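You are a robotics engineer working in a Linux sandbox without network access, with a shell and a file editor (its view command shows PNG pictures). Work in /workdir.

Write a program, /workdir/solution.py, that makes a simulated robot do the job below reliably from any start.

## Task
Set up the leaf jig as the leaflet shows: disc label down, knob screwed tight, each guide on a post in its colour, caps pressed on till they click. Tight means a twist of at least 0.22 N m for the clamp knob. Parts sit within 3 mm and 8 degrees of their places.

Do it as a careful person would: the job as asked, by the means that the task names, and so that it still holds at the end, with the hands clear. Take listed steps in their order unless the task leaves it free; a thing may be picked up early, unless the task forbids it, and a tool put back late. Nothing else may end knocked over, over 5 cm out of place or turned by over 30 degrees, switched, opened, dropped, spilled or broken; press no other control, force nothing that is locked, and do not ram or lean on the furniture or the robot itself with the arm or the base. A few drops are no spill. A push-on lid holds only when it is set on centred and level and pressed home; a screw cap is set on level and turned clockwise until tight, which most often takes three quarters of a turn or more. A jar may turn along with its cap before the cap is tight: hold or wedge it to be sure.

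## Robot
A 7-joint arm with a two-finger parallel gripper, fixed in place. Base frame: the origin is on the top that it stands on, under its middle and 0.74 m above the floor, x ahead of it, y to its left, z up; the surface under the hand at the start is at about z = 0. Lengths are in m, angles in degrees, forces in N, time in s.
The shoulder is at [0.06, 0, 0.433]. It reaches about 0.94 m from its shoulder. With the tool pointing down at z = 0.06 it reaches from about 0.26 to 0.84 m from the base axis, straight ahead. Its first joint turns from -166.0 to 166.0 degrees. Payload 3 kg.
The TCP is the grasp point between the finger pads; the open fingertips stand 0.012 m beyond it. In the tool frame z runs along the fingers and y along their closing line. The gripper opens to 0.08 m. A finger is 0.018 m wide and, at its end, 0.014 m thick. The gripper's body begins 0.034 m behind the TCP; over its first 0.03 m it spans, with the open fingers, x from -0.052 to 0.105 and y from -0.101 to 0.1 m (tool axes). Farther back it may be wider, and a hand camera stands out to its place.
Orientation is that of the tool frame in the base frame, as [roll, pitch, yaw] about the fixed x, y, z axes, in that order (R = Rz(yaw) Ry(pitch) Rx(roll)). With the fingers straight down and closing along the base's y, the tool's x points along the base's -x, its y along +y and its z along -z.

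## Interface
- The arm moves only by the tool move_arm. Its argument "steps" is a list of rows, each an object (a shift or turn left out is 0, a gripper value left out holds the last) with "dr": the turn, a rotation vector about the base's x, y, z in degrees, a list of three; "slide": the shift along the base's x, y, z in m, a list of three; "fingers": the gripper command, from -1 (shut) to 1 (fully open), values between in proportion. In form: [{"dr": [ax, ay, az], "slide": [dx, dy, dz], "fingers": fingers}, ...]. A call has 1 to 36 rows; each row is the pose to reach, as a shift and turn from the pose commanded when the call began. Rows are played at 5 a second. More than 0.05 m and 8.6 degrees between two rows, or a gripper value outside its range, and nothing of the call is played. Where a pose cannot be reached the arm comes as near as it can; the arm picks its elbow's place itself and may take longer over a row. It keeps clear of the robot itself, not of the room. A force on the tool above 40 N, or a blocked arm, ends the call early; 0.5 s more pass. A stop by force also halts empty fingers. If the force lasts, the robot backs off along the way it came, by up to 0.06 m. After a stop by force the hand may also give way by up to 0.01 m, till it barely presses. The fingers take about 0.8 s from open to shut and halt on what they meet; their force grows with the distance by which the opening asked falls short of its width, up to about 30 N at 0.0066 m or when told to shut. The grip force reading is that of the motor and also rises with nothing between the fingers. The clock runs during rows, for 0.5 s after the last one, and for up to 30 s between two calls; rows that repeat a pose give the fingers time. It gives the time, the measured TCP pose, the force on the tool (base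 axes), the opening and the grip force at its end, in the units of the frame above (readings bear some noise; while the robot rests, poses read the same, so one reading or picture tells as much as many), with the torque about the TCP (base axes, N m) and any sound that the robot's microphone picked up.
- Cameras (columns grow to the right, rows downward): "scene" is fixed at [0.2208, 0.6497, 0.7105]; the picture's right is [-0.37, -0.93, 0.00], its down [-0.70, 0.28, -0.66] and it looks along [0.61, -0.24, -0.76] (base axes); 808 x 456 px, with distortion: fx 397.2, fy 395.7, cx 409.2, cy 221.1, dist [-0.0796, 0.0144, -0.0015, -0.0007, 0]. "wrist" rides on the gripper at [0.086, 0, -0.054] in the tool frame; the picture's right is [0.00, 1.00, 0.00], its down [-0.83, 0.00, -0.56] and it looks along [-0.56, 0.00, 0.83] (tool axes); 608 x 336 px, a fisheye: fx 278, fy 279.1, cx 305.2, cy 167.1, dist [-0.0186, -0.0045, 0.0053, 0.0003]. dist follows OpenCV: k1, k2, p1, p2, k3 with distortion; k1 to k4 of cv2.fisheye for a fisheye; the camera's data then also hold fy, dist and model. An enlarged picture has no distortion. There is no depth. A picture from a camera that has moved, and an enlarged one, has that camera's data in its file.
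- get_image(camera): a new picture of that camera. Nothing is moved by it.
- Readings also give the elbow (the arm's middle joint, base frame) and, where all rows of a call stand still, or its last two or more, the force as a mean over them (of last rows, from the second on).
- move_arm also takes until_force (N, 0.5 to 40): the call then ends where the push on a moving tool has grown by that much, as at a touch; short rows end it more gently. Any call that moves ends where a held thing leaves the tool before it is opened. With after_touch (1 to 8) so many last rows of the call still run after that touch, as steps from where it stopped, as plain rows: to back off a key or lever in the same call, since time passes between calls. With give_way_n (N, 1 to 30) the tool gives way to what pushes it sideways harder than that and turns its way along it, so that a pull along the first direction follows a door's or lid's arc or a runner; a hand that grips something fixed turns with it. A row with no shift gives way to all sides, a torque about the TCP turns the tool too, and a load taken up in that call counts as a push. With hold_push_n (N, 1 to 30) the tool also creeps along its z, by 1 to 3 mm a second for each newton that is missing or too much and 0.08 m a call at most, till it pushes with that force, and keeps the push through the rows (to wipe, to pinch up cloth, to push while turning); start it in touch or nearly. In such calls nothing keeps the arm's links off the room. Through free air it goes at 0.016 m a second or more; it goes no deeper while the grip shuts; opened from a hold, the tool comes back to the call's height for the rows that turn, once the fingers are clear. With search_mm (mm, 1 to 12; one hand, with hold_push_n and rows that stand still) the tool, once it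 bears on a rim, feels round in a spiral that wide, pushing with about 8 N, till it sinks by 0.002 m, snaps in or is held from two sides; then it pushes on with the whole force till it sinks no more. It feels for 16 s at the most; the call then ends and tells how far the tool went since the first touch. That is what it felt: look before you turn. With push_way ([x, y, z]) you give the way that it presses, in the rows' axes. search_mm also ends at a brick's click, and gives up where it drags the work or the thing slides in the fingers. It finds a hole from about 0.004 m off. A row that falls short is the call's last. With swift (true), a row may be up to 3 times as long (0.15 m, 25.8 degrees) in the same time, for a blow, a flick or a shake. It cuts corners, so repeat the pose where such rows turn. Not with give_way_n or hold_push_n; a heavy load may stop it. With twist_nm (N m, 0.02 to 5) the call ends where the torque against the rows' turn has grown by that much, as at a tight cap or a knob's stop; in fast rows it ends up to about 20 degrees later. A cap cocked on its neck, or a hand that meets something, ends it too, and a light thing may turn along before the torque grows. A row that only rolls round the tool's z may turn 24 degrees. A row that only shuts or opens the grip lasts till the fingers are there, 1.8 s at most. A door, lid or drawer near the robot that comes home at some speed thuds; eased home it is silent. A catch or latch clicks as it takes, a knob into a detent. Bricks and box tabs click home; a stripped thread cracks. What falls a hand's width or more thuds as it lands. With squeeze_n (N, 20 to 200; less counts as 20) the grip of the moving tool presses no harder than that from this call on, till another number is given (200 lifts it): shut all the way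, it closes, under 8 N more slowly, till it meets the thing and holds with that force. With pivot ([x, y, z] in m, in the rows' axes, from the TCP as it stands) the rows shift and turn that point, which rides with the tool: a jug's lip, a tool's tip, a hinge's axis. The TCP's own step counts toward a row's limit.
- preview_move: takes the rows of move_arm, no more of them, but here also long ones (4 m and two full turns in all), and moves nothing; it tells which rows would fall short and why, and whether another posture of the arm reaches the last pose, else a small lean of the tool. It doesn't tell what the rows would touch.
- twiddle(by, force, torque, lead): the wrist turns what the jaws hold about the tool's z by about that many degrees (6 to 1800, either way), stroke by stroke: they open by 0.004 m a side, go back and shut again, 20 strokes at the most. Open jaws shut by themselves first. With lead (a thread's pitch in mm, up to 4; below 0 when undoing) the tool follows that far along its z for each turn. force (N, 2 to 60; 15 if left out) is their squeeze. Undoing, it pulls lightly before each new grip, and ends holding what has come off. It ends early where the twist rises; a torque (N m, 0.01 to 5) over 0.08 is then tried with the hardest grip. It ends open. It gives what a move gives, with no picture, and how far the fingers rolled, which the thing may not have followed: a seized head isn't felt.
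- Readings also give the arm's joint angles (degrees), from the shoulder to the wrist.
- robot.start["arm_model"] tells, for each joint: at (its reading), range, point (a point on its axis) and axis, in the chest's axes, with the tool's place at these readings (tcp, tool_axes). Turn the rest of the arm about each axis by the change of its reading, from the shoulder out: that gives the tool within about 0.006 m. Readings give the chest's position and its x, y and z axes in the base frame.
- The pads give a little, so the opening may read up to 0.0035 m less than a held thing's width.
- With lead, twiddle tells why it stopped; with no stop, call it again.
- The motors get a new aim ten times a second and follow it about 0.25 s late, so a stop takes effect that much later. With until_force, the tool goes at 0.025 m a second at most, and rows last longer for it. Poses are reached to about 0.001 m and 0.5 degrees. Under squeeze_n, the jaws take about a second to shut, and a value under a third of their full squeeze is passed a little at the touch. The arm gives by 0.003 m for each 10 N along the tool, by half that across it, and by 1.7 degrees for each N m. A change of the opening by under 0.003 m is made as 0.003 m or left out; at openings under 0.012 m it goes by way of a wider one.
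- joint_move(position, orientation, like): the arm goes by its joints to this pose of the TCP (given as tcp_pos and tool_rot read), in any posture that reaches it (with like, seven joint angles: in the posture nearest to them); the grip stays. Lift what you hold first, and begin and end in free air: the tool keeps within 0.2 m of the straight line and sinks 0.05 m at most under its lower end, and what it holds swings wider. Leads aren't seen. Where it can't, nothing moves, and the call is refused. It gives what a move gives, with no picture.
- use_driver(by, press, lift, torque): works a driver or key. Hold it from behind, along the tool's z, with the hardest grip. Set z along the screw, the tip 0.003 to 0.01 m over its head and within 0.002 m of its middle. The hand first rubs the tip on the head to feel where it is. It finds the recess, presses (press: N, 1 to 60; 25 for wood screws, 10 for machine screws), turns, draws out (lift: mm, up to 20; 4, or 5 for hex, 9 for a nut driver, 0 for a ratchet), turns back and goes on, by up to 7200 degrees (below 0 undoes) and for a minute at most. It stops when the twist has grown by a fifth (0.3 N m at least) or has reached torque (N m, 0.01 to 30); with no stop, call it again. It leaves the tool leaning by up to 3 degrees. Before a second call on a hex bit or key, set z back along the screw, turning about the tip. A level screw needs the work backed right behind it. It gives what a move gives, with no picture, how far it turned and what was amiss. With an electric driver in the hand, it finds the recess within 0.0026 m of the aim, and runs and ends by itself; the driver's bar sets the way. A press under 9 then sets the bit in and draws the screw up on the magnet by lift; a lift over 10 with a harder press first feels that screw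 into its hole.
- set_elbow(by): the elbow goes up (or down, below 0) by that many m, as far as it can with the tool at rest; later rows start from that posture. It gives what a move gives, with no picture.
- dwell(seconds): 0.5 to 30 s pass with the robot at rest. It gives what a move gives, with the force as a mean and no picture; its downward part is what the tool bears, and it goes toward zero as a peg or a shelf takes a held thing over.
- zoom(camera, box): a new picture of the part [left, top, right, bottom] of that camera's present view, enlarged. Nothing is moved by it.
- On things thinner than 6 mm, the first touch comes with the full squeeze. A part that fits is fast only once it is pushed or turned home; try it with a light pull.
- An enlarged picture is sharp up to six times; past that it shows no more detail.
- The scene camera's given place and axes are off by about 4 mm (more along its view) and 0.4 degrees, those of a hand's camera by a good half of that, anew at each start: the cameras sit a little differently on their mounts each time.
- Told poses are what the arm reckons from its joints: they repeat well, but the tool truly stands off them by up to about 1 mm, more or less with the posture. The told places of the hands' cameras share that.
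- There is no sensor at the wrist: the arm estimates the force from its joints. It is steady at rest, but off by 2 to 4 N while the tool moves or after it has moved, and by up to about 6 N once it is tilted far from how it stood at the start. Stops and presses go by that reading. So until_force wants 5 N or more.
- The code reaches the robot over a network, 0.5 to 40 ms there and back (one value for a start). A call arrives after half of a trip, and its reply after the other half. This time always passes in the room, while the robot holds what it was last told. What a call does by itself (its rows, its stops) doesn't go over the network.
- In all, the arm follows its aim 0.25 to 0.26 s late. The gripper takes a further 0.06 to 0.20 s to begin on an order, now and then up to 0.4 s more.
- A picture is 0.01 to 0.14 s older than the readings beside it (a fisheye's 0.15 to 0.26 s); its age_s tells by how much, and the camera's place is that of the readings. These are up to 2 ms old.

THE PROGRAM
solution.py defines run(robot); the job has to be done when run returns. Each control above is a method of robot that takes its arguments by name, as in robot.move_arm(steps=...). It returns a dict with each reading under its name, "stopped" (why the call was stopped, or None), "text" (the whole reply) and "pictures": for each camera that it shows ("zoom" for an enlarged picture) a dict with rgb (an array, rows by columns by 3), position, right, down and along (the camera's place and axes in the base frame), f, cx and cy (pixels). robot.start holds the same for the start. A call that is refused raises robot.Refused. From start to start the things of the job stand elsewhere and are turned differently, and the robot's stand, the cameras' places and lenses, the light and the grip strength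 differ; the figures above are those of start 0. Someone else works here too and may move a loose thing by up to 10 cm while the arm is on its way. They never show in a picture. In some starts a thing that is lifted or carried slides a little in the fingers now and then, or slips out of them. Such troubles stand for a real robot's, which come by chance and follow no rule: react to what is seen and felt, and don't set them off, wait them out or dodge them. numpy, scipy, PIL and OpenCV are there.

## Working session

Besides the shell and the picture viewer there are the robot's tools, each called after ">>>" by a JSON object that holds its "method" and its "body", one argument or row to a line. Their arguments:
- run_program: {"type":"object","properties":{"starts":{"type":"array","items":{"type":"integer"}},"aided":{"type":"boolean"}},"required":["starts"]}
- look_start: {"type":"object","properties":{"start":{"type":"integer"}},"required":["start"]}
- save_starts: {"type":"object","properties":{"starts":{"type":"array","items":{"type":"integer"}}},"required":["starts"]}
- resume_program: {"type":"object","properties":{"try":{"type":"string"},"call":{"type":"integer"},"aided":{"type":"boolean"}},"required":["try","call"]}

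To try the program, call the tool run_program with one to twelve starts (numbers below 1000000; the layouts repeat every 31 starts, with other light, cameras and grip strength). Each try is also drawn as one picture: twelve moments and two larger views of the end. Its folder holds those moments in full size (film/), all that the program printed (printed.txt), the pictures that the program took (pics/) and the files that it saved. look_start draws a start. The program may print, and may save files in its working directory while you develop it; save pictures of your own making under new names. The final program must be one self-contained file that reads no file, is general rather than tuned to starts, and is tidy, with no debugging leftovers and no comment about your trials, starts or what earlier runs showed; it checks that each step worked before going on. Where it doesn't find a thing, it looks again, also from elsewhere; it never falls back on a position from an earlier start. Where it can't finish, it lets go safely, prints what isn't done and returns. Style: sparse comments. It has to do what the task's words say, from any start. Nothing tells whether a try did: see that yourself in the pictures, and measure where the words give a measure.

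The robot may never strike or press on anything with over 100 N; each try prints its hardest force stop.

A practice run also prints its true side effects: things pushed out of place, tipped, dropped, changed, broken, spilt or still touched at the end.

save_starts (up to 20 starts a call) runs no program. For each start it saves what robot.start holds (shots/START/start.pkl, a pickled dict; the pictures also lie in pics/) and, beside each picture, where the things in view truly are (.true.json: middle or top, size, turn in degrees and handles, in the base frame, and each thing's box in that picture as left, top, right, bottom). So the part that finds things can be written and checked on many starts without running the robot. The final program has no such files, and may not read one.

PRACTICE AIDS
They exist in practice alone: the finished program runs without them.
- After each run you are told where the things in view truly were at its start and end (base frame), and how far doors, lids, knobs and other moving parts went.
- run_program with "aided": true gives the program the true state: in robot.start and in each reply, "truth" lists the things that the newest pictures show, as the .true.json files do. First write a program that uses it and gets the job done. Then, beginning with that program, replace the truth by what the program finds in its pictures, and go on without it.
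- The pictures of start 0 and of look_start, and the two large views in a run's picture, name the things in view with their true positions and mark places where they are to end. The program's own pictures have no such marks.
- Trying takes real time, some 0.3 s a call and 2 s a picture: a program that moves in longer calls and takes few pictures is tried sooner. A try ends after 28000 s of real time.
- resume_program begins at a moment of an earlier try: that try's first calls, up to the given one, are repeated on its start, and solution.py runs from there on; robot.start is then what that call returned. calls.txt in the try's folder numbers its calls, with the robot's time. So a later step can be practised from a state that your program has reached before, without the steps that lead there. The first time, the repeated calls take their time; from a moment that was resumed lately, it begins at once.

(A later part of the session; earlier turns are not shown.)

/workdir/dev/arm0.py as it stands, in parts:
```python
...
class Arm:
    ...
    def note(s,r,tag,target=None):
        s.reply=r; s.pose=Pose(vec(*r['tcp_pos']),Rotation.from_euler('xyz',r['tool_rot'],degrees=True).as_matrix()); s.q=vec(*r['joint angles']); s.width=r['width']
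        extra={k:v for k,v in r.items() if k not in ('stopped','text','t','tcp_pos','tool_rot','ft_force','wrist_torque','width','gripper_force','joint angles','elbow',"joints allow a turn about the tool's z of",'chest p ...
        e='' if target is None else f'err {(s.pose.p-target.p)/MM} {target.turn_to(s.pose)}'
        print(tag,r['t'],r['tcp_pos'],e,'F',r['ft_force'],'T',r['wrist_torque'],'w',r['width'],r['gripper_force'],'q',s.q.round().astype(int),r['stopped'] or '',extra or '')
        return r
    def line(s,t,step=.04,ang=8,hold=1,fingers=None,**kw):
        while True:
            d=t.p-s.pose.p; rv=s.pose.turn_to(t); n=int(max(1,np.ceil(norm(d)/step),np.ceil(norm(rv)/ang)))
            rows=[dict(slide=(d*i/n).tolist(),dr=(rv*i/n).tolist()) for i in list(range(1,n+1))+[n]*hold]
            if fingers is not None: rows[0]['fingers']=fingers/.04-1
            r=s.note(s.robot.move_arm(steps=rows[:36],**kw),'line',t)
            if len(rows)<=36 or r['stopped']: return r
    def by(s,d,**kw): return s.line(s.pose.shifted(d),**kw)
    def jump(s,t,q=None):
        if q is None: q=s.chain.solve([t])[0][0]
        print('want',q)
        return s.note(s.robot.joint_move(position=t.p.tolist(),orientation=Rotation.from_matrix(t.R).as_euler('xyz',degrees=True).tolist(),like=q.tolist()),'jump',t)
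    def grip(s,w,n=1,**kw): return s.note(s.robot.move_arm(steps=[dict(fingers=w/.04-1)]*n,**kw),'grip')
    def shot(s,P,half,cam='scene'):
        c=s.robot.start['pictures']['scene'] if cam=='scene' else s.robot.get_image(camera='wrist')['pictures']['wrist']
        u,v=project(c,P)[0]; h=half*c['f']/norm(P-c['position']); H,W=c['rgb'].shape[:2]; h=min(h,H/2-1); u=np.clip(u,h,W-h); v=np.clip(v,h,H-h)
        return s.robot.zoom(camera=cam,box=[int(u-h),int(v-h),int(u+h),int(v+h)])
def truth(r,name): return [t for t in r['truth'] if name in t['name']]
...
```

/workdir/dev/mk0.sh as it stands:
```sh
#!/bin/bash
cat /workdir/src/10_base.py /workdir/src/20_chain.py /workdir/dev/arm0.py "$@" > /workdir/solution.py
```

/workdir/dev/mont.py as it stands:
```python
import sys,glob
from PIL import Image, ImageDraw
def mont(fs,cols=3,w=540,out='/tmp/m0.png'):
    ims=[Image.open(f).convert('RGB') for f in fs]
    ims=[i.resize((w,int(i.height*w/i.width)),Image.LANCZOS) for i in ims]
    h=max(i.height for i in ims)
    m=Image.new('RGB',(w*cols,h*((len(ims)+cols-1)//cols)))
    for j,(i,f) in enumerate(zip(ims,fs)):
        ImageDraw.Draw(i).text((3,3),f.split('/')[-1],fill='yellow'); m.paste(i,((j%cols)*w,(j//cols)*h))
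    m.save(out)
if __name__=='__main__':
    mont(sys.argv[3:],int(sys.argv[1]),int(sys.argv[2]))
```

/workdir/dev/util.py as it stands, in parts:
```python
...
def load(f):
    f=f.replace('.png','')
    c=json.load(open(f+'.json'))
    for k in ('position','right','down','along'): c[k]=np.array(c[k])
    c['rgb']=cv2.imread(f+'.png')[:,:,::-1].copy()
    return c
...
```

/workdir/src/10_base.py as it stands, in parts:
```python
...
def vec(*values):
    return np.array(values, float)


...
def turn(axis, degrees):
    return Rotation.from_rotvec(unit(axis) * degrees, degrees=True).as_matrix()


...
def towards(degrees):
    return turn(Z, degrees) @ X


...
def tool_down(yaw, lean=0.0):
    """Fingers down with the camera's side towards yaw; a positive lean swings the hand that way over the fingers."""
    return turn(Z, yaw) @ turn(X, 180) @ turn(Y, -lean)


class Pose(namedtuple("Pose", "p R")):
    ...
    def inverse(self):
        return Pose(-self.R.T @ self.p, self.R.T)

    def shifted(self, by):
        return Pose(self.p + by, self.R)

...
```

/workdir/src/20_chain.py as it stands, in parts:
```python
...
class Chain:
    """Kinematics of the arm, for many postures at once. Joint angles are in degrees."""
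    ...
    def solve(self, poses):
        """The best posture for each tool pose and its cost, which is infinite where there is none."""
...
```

View /tmp/m0.png

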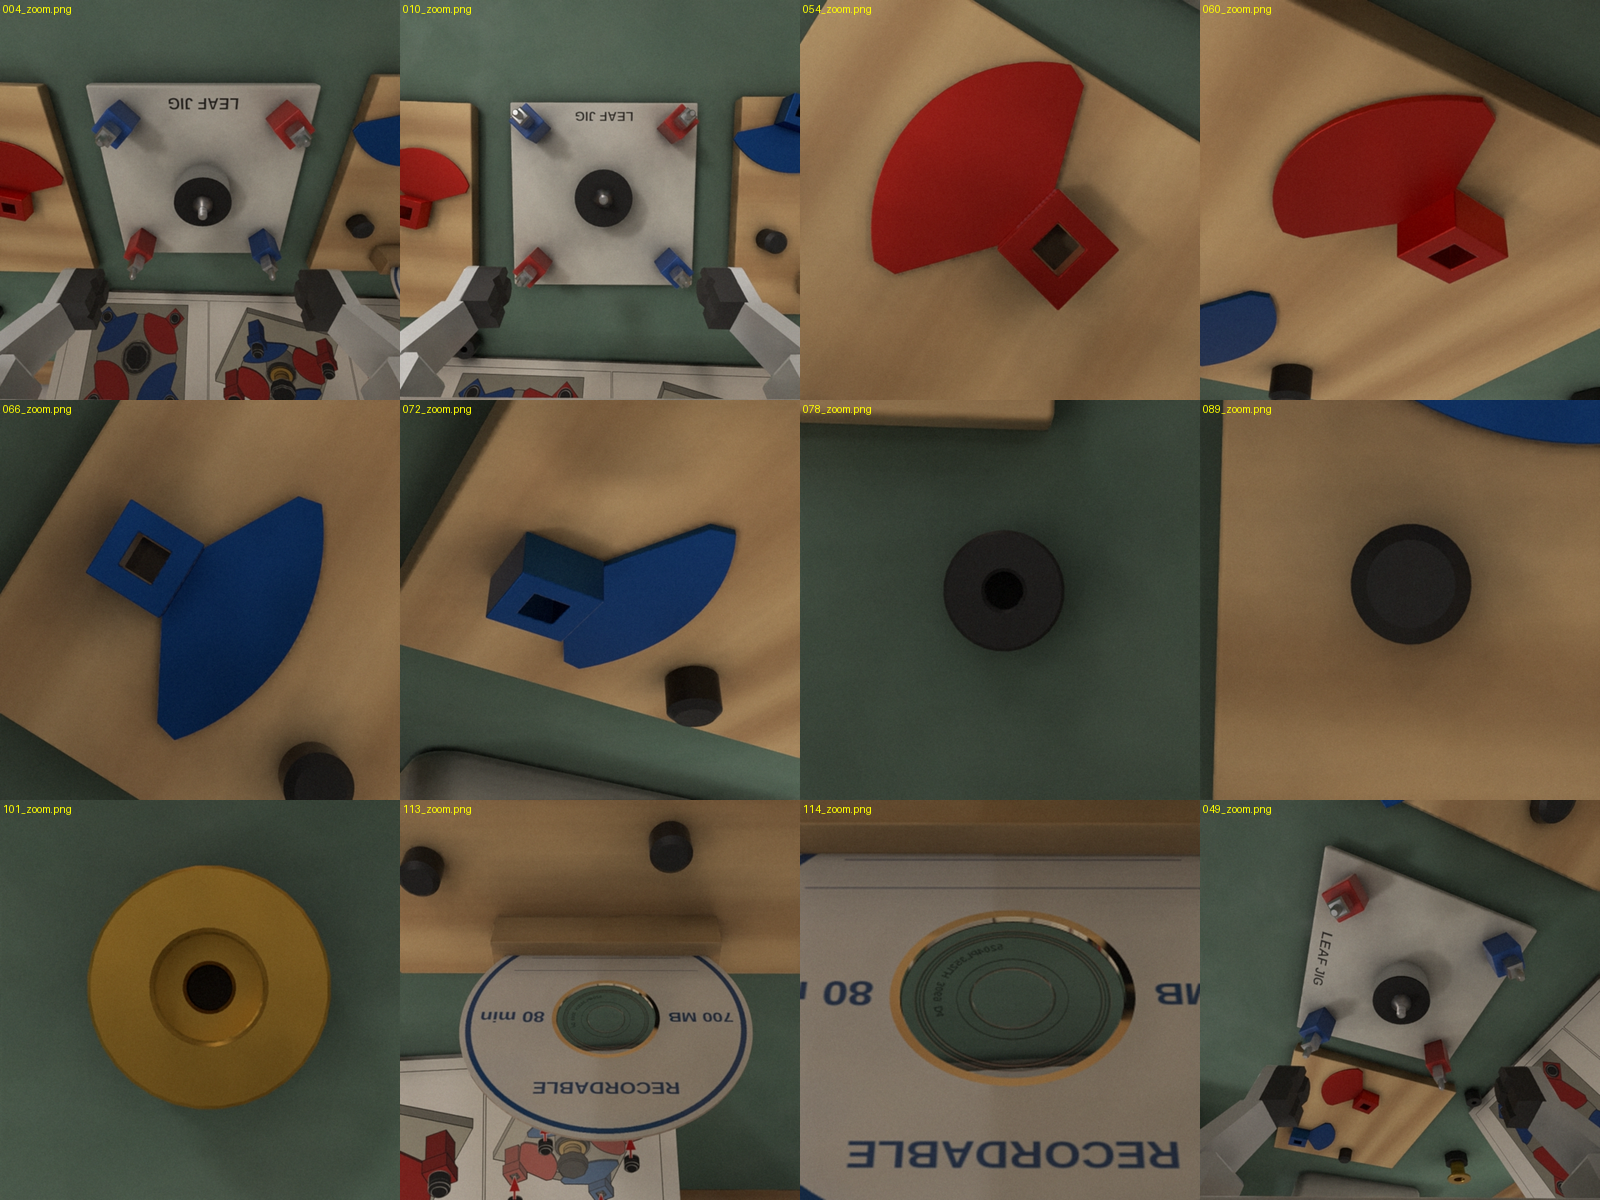

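```bash
cd /workdir; python3 dev/mont.py 2 760 runs/003_start1/pics/00{1,2}_zoom.png runs/005_start14/pics/0{19,20}_zoom.png
```

```text
(no output)
```

View /tmp/m0.png

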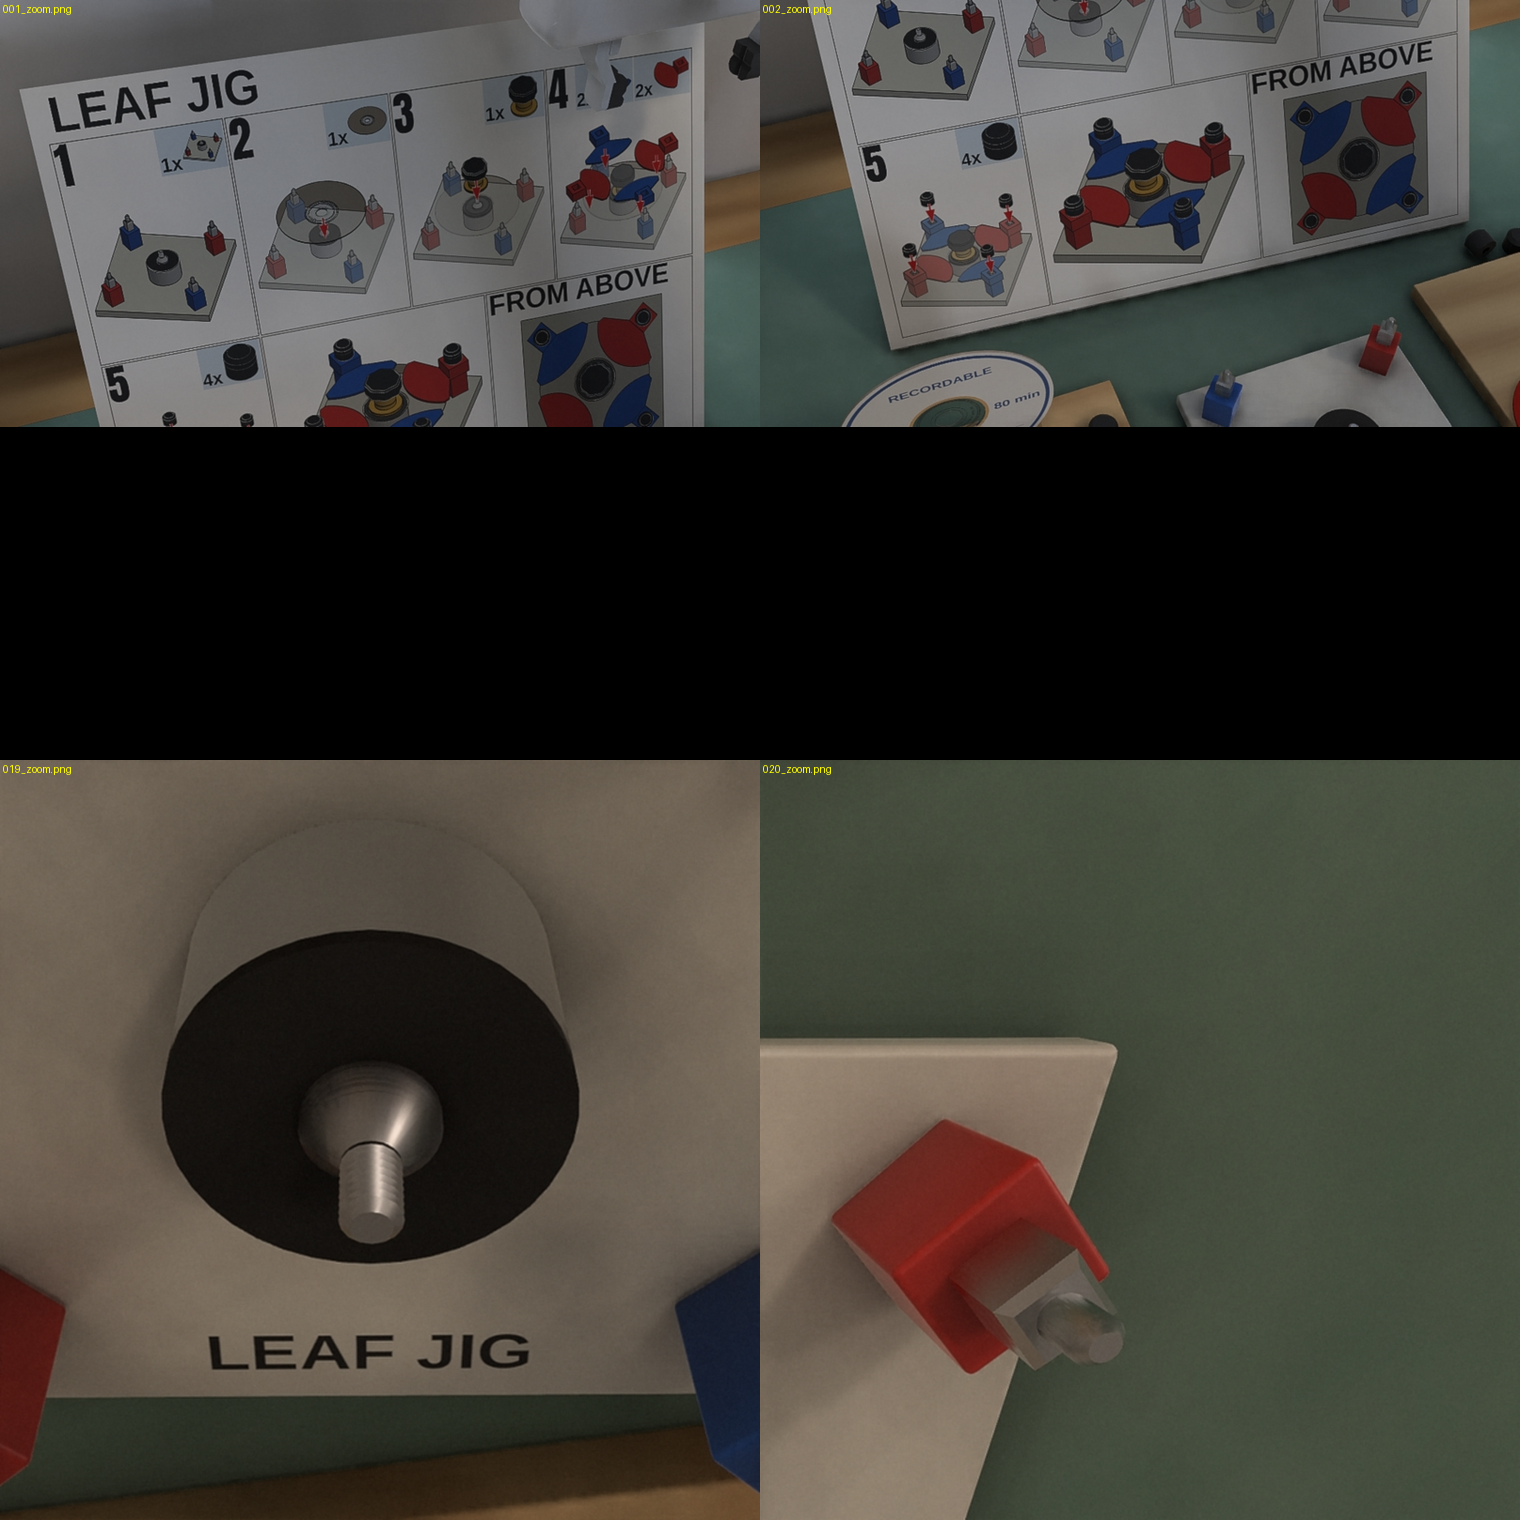

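```bash
cd /workdir; python3 - <<'E'
import json,glob
for s in range(31):
    d={}
    for f in ('scene','wrist'):
        for t in json.load(open(f'shots/{s}/pics/000_{f}.true.json'))['things']:
            d[(t['name'],tuple(t['centre']))]=t
    out=[]
    for (n,c),t in d.items():
        if 'shirt' in n and 'basket' not in n: continue
        k={'leaf jig base':'J','recordable disc':'D','red arc guide':'R','blue arc guide':'B','black post cap':'c','clamp knob':'K','jig knob board':'kb','leaf jig leaflet':'L','shirt basket':'bk'}.get(n,n)
        out.append(f"{k}({c[0]*1000:.0f},{c[1]*1000:.0f},{c[2]*1000:.0f};{t.get('yaw',0):.0f}"+(f",t{t['tilt']}" if t.get('tilt') else '')+")")
    print(s,' '.join(out))
E
```

```text
0 J(520,145,29;-135) D(722,246,71;45,t90) R(747,402,14;-46,t17) B(590,273,19;-99) R(422,31,19;-132) B(325,-32,19;144) c(779,353,7;-5) c(640,216,19;-135) c(541,-33,9;-137,t88) c(402,-133,9;-138,t90) K(438,-69,29;9) L(688,-52,133;-143) kb(375,-14,6;-135) bk(212,-269,33;-135)
1 J(265,420,29;-90) D(336,635,71;90,t90) R(182,692,19;-33) B(179,578,17;-56,t16) R(249,271,19;-153) B(232,157,19;-180) c(342,751,7;162) c(328,548,19;150) c(383,245,9;-88,t88) c(376,217,7;146) K(335,167,29;-99) L(518,439,133;-94) kb(275,205,6;-90)
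2 J(265,470,29;-90) D(337,685,71;90,t90) R(198,791,19;144,t28) B(261,636,19;176) R(229,312,19;27) B(232,207,19;-180) c(291,725,19;151) c(339,780,19;76) c(329,229,19;-35) c(363,193,19;-83) K(366,90,17;-146,t180) L(540,470,133;-88) kb(275,255,6;-90)
3 J(520,145,29;-135) D(718,247,71;43,t90) R(684,354,19;-121) B(612,291,19;133) R(391,47,19;37) B(310,-18,19;135) c(646,214,19;42) c(796,313,19;-173) c(488,-13,19;-16) c(272,-116,7;-117,t180) K(433,-51,29;-13) L(658,-46,133;-132) kb(375,-14,6;-135) jig disc board(676,292,16;-137)
4 J(265,470,29;-90) D(336,685,71;90,t90) R(200,788,19;-23) B(191,603,19;60) R(225,340,19;-3) B(232,207,19;-180) c(327,775,19;30) c(308,690,19;-176) c(362,255,19;-32) c(320,325,19;170) K(401,168,17;-92,t90) L(539,467,133;-85) kb(275,255,6;-90) bk(340,-40,33;-90)
5 J(450,161,29;-144) D(687,211,71;45,t90) R(643,367,19;6) B(584,257,19;-145) R(345,12,19;135) B(275,-53,19;135) c(668,247,19;107) c(630,155,19;132) c(353,98,7;-172) c(464,14,7;17,t180) K(376,-109,29;-95) L(618,-137,133;-128) kb(339,-50,6;-135) bk(177,-304,33;-135)
6 J(265,470,29;-90) D(334,683,71;91,t90) R(231,728,19;-179) B(171,638,16;-92,t23) R(197,328,19;-101) B(232,207,19;-180) c(265,800,7;56) c(347,599,19;119) c(351,135,9;9,t88) c(347,242,19;-134) K(297,179,29;-2) kb(275,255,6;-90) L(523,567,133;-94)
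7 J(265,470,29;-90) D(336,685,71;90,t90) R(179,757,17;-100,t18) B(216,614,19;163) R(258,322,19;-15) B(233,210,19;178) c(288,712,19;93) c(300,605,19;-90) c(396,352,7;-154,t180) c(284,182,19;-82) K(451,200,17;28,t180) kb(278,257,6;-92) L(512,525,133;-92) bk(340,-40,33;-90)
8 J(520,145,29;-135) D(720,234,71;42,t90) R(704,371,19;46) B(605,334,19;-21) R(378,48,19;136) B(309,-19,19;136) c(725,279,19;117) c(676,231,19;137) c(459,-22,19;-2) c(521,-4,7;-158) K(376,-104,29;57) L(663,-45,133;-136) kb(373,-14,6;-134) bk(212,-269,33;-135)
9 J(520,145,29;-135) D(729,243,71;52,t90) R(682,392,19;-122) B(618,270,19;142) R(381,48,19;135) B(310,-18,19;135) c(589,331,7;-93) c(703,303,19;91) c(521,5,7;136) c(458,4,19;23) K(420,-91,29;-45) L(662,-88,133;-136) kb(375,-14,6;-135)
10 J(265,470,29;-90) D(341,671,71;89,t90) R(198,749,19;124) B(236,625,19;179) R(235,303,19;-180) B(232,207,19;-180) c(306,657,19;19) c(304,616,19;175) c(375,404,7;-137,t180) c(376,209,7;-77) K(399,266,17;-92,t90) kb(275,255,6;-90)
11 J(265,520,29;-90) D(337,735,71;90,t90) R(181,790,17;103,t19) B(170,670,15;78,t13) R(204,393,19;-78) B(232,257,19;-180) c(257,734,19;20) c(283,684,19;-58) c(302,402,19;-6) c(263,187,7;-17) K(340,280,29;92) kb(275,305,6;-90) L(541,582,133;-93) jig disc board(275,735,16;-90) bk(340,10,33;-90)
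12 J(555,180,29;-135) D(758,281,71;45,t90) R(712,447,19;28) B(590,333,18;-153,t22) R(416,83,19;135) B(346,18,19;135) c(782,425,7;55) c(719,296,19;79) c(440,-23,19;-132) c(468,149,7;-143,t180) K(319,-87,17;-46,t90) kb(410,21,6;-135) L(760,45,133;-128) jig disc board(714,325,16;-135)
13 J(265,420,29;-90) D(335,632,71;93,t90) R(232,676,19;-177) B(176,571,16;166,t18) R(222,281,19;-137) B(232,157,19;180) c(172,680,7;126) c(295,673,19;-6) c(305,306,19;-156) c(325,69,7;-24,t180) K(401,107,18;89,t90) jig disc board(274,630,16;-87)
14 J(510,162,29;124) D(722,246,71;45,t90) R(732,452,7;-178) B(608,283,19;-137) R(390,44,19;136) B(321,-23,19;136) c(649,351,19;-11) c(697,259,19;57) c(275,-133,9;171,t88) c(379,-103,19;-107) K(502,-15,29;22) L(703,-57,133;-139) kb(385,-18,6;-134) bk(212,-269,33;-135)
15 J(314,350,29;-89) D(335,586,71;91,t90) R(233,706,14;43,t16) B(232,536,19;-179) R(235,203,19;-180) B(232,107,19;-180) c(331,730,7;-123,t180) c(293,488,19;-159) c(335,183,19;-104) c(375,232,7;55) K(359,69,29;63) L(523,329,133;-84) kb(275,155,6;-90) jig disc board(274,585,16;-89)
16 J(265,370,29;-90) D(341,584,71;88,t90) R(227,726,7;-150) B(166,536,13;-34,t13) R(232,222,19;88) B(232,107,19;-180) c(317,624,19;-106) c(261,536,19;99) c(378,83,7;80) c(359,199,19;3) K(405,9,18;179,t90) L(542,341,133;-85) kb(275,155,6;-90) jig disc board(280,585,16;-92)
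17 J(520,145,29;-135) D(716,236,71;40,t90) R(712,404,19;176) B(564,292,19;-125) R(382,88,19;103) B(310,-18,19;135) c(780,294,19;34) c(671,252,19;-173) c(477,1,19;20) c(339,-90,19;123) K(444,-117,17;-137,t90) kb(375,-14,6;-135) L(644,-91,133;-136) jig disc board(676,283,16;-140)
18 J(265,420,29;-90) D(337,635,71;90,t90) R(194,713,19;-24) B(251,583,19;-11) R(193,284,19;-106) B(232,157,19;-180) c(300,715,19;-90) c(299,655,19;91) c(289,91,7;7) c(358,87,7;85) K(321,170,29;0) L(487,370,133;-93) kb(275,205,6;-90) jig disc board(275,635,16;-90)
19 J(531,208,29;-147) D(758,281,71;45,t90) R(702,425,19;161) B(650,322,19;135) R(416,83,19;135) B(346,18,19;135) c(792,418,9;129,t88) c(699,293,19;-28) c(364,-60,19;177) c(450,-28,19;-28) K(413,-89,29;-124) kb(410,21,6;-135) jig disc board(714,325,16;-135) L(743,-6,133;-138)
20 J(265,370,29;-90) D(335,567,71;88,t90) R(191,670,19;128) B(228,524,19;178) R(247,227,19;62) B(240,120,19;178) c(341,682,7;-65) c(292,520,19;37) c(362,263,19;-34) c(340,46,9;-5,t90) K(334,132,29;-80) jig disc board(273,570,16;-92) kb(272,168,6;-94) L(538,293,133;-81)
21 J(265,420,29;-90) D(341,633,71;85,t90) R(183,750,15;-159,t15) B(187,639,18;166,t25) R(239,264,19;178) B(232,168,19;178) c(295,756,9;171,t88) c(321,720,19;-156) c(255,74,7;65,t180) c(345,95,7;-16) K(402,171,18;-94,t90) jig disc board(279,638,16;-95)
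22 J(520,145,29;-135) D(722,246,71;45,t90) R(703,385,19;103) B(583,299,19;-134) R(386,52,19;138) B(319,-17,19;138) c(697,276,19;-98) c(660,175,19;-40) c(476,39,19;-44) c(345,-110,19;111) K(389,-79,29;-46) kb(383,-10,6;-132) L(772,35,133;-140) bk(212,-269,33;-135)
23 J(491,192,29;-49) D(722,246,71;45,t90) R(775,429,7;135) B(614,286,19;135) R(396,50,19;-3) B(311,-29,19;-178) c(708,288,19;6) c(652,197,19;108) c(518,11,7;-170) c(356,-140,19;-76) K(436,-64,29;-4) jig disc board(679,290,16;-135)
24 J(265,470,29;-90) D(336,685,71;90,t90) R(243,786,19;-29) B(232,637,19;-180) R(229,312,19;1) B(233,215,19;178) c(175,623,7;-176) c(347,588,19;-2) c(329,145,7;34) c(353,199,19;-67) K(399,257,18;-94,t90) kb(278,261,6;-92) L(524,549,133;-79) bk(340,-40,33;-90)
25 J(520,145,29;-135) D(722,247,71;47,t90) R(679,342,19;-134) B(612,282,19;137) R(374,79,19;88) B(310,-27,19;-93) c(574,360,10;34,t135) c(641,213,19;-133) c(481,-36,19;53) c(407,-101,19;120) K(336,-128,29;107)
26 J(265,370,29;-90) D(336,581,71;93,t90) R(204,702,14;85,t13) B(239,577,19;86) R(256,207,19;95) B(232,106,19;-179) c(314,522,19;167) c(174,566,7;-111) c(361,136,19;-13) c(332,285,10;-122,t135) K(354,65,29;174) L(529,266,133;-97) kb(275,155,6;-89) jig disc board(274,578,16;-87)
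27 J(243,473,29;-93) D(345,691,71;86,t90) R(212,780,19;-89) B(195,633,19;131) R(235,303,19;-180) B(232,207,19;-180) c(322,718,19;-1) c(273,681,19;-154) c(174,308,7;151) c(182,370,7;112) K(341,227,29;46) L(519,405,133;-84) kb(275,255,6;-90)
28 J(520,145,29;-135) D(722,246,71;45,t90) R(766,418,7;173) B(584,307,19;81) R(386,58,19;133) B(313,-4,19;133) c(649,402,7;35) c(643,230,19;120) c(473,-17,19;-77) c(340,-133,7;139) K(405,-65,29;125) L(732,8,133;-136) kb(378,-3,6;-137) jig disc board(679,290,16;-135)
29 J(196,477,29;-9) D(337,685,71;90,t90) R(217,777,19;-69) B(226,636,19;32) R(225,318,19;-49) B(232,207,19;-180) c(302,613,19;100) c(308,722,19;73) c(378,268,7;103) c(285,173,19;153) K(426,85,17;116,t180) L(529,559,133;-103) kb(275,255,6;-90) jig disc board(275,685,16;-90)
30 J(520,145,29;-135) D(722,246,71;45,t90) R(741,459,7;173) B(579,275,19;-180) R(381,48,19;135) B(310,-18,19;135) c(706,272,19;148) c(655,249,19;105) c(490,54,10;-94,t146) c(426,-81,19;-108) K(370,-115,29;-11)
```

```bash
cd /workdir; cat > dev/e5.py <<'E'
def run(robot):
    a=Arm.__new__(Arm); a.robot=robot
    print(list(robot.start))
    a.chain=Chain(robot.start) if 'arm_model' in robot.start else None
    a.note(robot.dwell(seconds=.5),'start')
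    J=vec(.265,.42,0)
    a.by(.12*Z)
    def best(ts):
        q,c=a.chain.solve(ts); i=int(np.argmin(c)); return ts[i],q[i]
    for (c,yaw,off,post,err) in [((.193,.284),-106,.02035,135,vec(0,0,0)),((.251,.583),-11,.017,45,vec(.001,.001,0)),((.194,.713),-24,.02035,-45,vec(-.002,.001,0))]:
        G=Pose(vec(*c,.012)-off*towards(yaw+180),turn(Z,yaw+180))
        g,q=best([Pose(G.p+.014*Z,tool_down(yaw+k)) for k in (0,180)])
        a.jump(g.shifted(.14*Z),q); a.grip(.04); a.line(g.shifted(.03*Z)); a.shot(G.p,.04,'wrist'); a.line(g,step=.01); a.grip(0)
        held=g.inverse@G
        a.by(.12*Z,step=.02); a.shot(a.pose.p,.04,'wrist')
        T=Pose(J+.07715*towards(post)+.03725*Z+err,turn(Z,post+180))@held.inverse
        a.jump(T.shifted(.08*Z)); a.line(T.shifted(.03*Z)); a.shot(a.pose.p-.02*Z,.04,'wrist')
        r=a.line(T.shifted(-.003*Z),step=.003,until_force=6); a.shot(a.pose.p-.01*Z,.04,'wrist')
        if a.pose.p[2]>T.p[2]+.002:
            r=a.note(robot.move_arm(steps=[dict()]*3,hold_push_n=8,search_mm=3),'search',T); print(r['text'])
        a.grip(.035); a.by(.1*Z,step=.02); print(truth(robot.get_image(camera='wrist'),'guide'))
    for (c,post,err) in [((.3,.715,.012),135,vec(0,0,0)),((.299,.655,.012),45,vec(.001,.001,0)),((.358,.087,0),-45,vec(-.002,.001,0))]:
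        C=Pose(vec(*c),np.eye(3))
        g,q=best([Pose(C.p+.0145*Z,tool_down(k)) for k in (0,180)])
        a.jump(g.shifted(.14*Z),q); a.grip(.032); a.line(g.shifted(.03*Z)); a.shot(C.p,.03,'wrist'); a.line(g,step=.01); a.grip(0)
        a.by(.12*Z,step=.02); a.shot(a.pose.p,.03,'wrist')
        T,q=best([Pose(J+.07715*towards(post)+(.04985+.0145)*Z+err,tool_down(post+k)) for k in (0,180)])
        a.jump(T.shifted(.08*Z),q); a.line(T.shifted(.015*Z)); a.shot(a.pose.p-.02*Z,.03,'wrist')
        r=a.line(T.shifted(-.003*Z),step=.002,until_force=6); a.shot(a.pose.p-.01*Z,.03,'wrist')
        r=a.note(robot.move_arm(steps=[dict()]*3,hold_push_n=25,search_mm=3),'search',T); print(r['text'])
        a.shot(a.pose.p-.01*Z,.03,'wrist')
        a.grip(.035); a.by(.06*Z,step=.02); print(truth(robot.get_image(camera='wrist'),'cap'))
E
bash dev/mk0.sh dev/e5.py
```

```text
(no output)
```

>>> {"method": "resume_program", "body": {
  "try": "008_start18",
  "call": 69,
  "aided": true
}}

```text
start 18: the program ran to its end; ended at 354 s after 134 calls; force stops 4, the hardest at 132 N; side effects: none; picture: runs/009_start18/film.png
truly, at the start (base frame, m): leaf jig base middle [0.265, 0.42, 0.029], turned -90.0 degrees; recordable disc middle [0.337, 0.635, 0.071], turned 90.0 degrees; red arc guide middle [0.194, 0.713, 0.019], turned -24.0 degrees; blue arc guide middle [0.251, 0.583, 0.019], turned -11.0 degrees; red arc guide middle [0.193, 0.284, 0.019], turned -106.0 degrees; blue arc guide middle [0.232, 0.157, 0.019], turned -180.0 degrees; black post cap middle [0.3, 0.715, 0.019], turned -90.0 degrees; black post cap middle [0.299, 0.655, 0.019], turned 91.0 degrees; black post cap middle [0.289, 0.091, 0.007], turned 7.0 degrees; black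 post cap middle [0.358, 0.087, 0.007], turned 85.0 degrees; clamp knob middle [0.321, 0.17, 0.029], turned 0.0 degrees; leaf jig leaflet middle [0.487, 0.37, 0.133], turned -93.0 degrees; jig knob board middle [0.275, 0.205, 0.006], turned -90.0 degrees; jig disc board middle [0.275, 0.635, 0.016], turned -90.0 degrees
truly, at the end (base frame, m): leaf jig base middle [0.265, 0.42, 0.029], turned -90.0 degrees; recordable disc middle [0.265, 0.42, 0.037], turned 89.0 degrees; red arc guide middle [0.304, 0.379, 0.044], turned -45.0 degrees; blue arc guide middle [0.307, 0.462, 0.044], turned 45.0 degrees; red arc guide middle [0.194, 0.281, 0.019], turned -107.0 degrees; blue arc guide middle [0.232, 0.153, 0.019], turned 179.0 degrees; black post cap middle [0.211, 0.474, 0.058], turned -135.0 degrees; black post cap middle [0.319, 0.474, 0.058], turned 135.0 degrees; black post cap middle [0.29, 0.085, 0.007], turned 11.0 degrees; clamp knob middle [0.265, 0.42, 0.054], turned -3.0 degrees; leaf jig leaflet middle [0.487, 0.37, 0.133], turned -93.0 degrees; jig knob board middle [0.276, 0.199, 0.006], turned -91.0 degrees; jig disc board middle [0.275, 0.635, 0.016], turned -90.0 degrees
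 as the tool got {'stops so far': '3, the hardest at 132 N', 'stopped in row 7': "the force on the tool changed by as much as was asked; the commanded pose now lies on the row's line, as far along as the tool got"}
search 351.5 [0.3148, 0.3682, 0.0712] err [-2.75  1.75  6.85] [ 0.    0.14 -0.2 ] F [0.9, -0.1, 0.7] T [-0.12, 0.1, 0.09] w 0.0 16.5 q [ 49  33   3 141 -17   6 -67] stopped in row 3: the force on the tool passed its limit at 40 N (the readings are from after the stop); the commanded pose is now the measured one {'mean force': [0.95, -1.3, 9.35], 'the tool went since the first touch': [-0.003, 0.0019, 0.0], 'stops so far': '4, the hardest at 132 N', 'stopped in row 3': 'the force on the tool passed its limit at 40 N (the readings are from after the stop); the commanded pose is now the measured one'}
t: 351.5
tcp_pos: [0.3148, 0.3682, 0.0712]
tool_rot: [179.9, 0.1, -45.2]
ft_force: [0.9, -0.1, 0.7]
mean force: [0.95, -1.3, 9.35]
wrist_torque: [-0.12, 0.1, 0.09]
width: 0.0
gripper_force: 16.5
joint angles: [48.7, 33.3, 3.3, 141.0, -16.7, 6.1, -66.8]
elbow: [0.216, 0.1849, 0.6521]
joints allow a turn about the tool's z of: [250.0, -180.0]
the tool went since the first touch: [-0.003, 0.0019, 0.0]
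chest position: [-0.0002, -0.0001, 0.4332]
chest axes: [[1.0, 0.0, 0.0], [0.0, 1.0, 0.0], [0.0, 0.0, 1.0]]
stops so far: 4, the hardest at 132 N
stopped in row 3: the force on the tool passed its limit at 40 N (the readings are from after the stop); the commanded pose is now the measured one
grip 352.7 [0.3148, 0.3682, 0.0712]  F [1.8, 0.7, 0.6] T [-0.23, 0.16, 0.13] w 0.0349 0.1 q [ 49  33   3 141 -17   6 -67]  {'mean force': [1.51, 0.44, 0.79], 'stops so far': '4, the hardest at 132 N'}
line 354.0 [0.3149, 0.3677, 0.1316] err [ 0.1 -0.5  0.4] [0. 0. 0.] F [0.5, 0.0, -0.6] T [-0.06, 0.0, -0.11] w 0.0349 0.1 q [ 44  22   9 145 -14  13 -69]  {'stops so far': '4, the hardest at 132 N'}
[{'name': 'black post cap', 'centre': [0.211, 0.474, 0.058], 'size': [0.018, 0.018, 0.014], 'yaw': -135.0, 'tilt': 0, 'foot_top_z': [0.051, 0.065]}, {'name': 'black post cap', 'centre': [0.319, 0.474, 0.058], 'size': [0.018, 0.018, 0.014], 'yaw': 135.0, 'tilt': 0, 'foot_top_z': [0.051, 0.065]}, {'name': 'black post cap', 'centre': [0.29, 0.085, 0.007], 'size': [0.018, 0.018, 0.014], 'yaw': 11.0, 'tilt': 0, 'foot_top_z': [0.0, 0.015]}, {'name': 'black post cap', 'centre': [0.381, 0.067, 0.007], 'size': [0.018, 0.018, 0.014], 'yaw': 146.0, 'tilt': 0, 'foot_top_z': [0.0, 0.015]}]
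```

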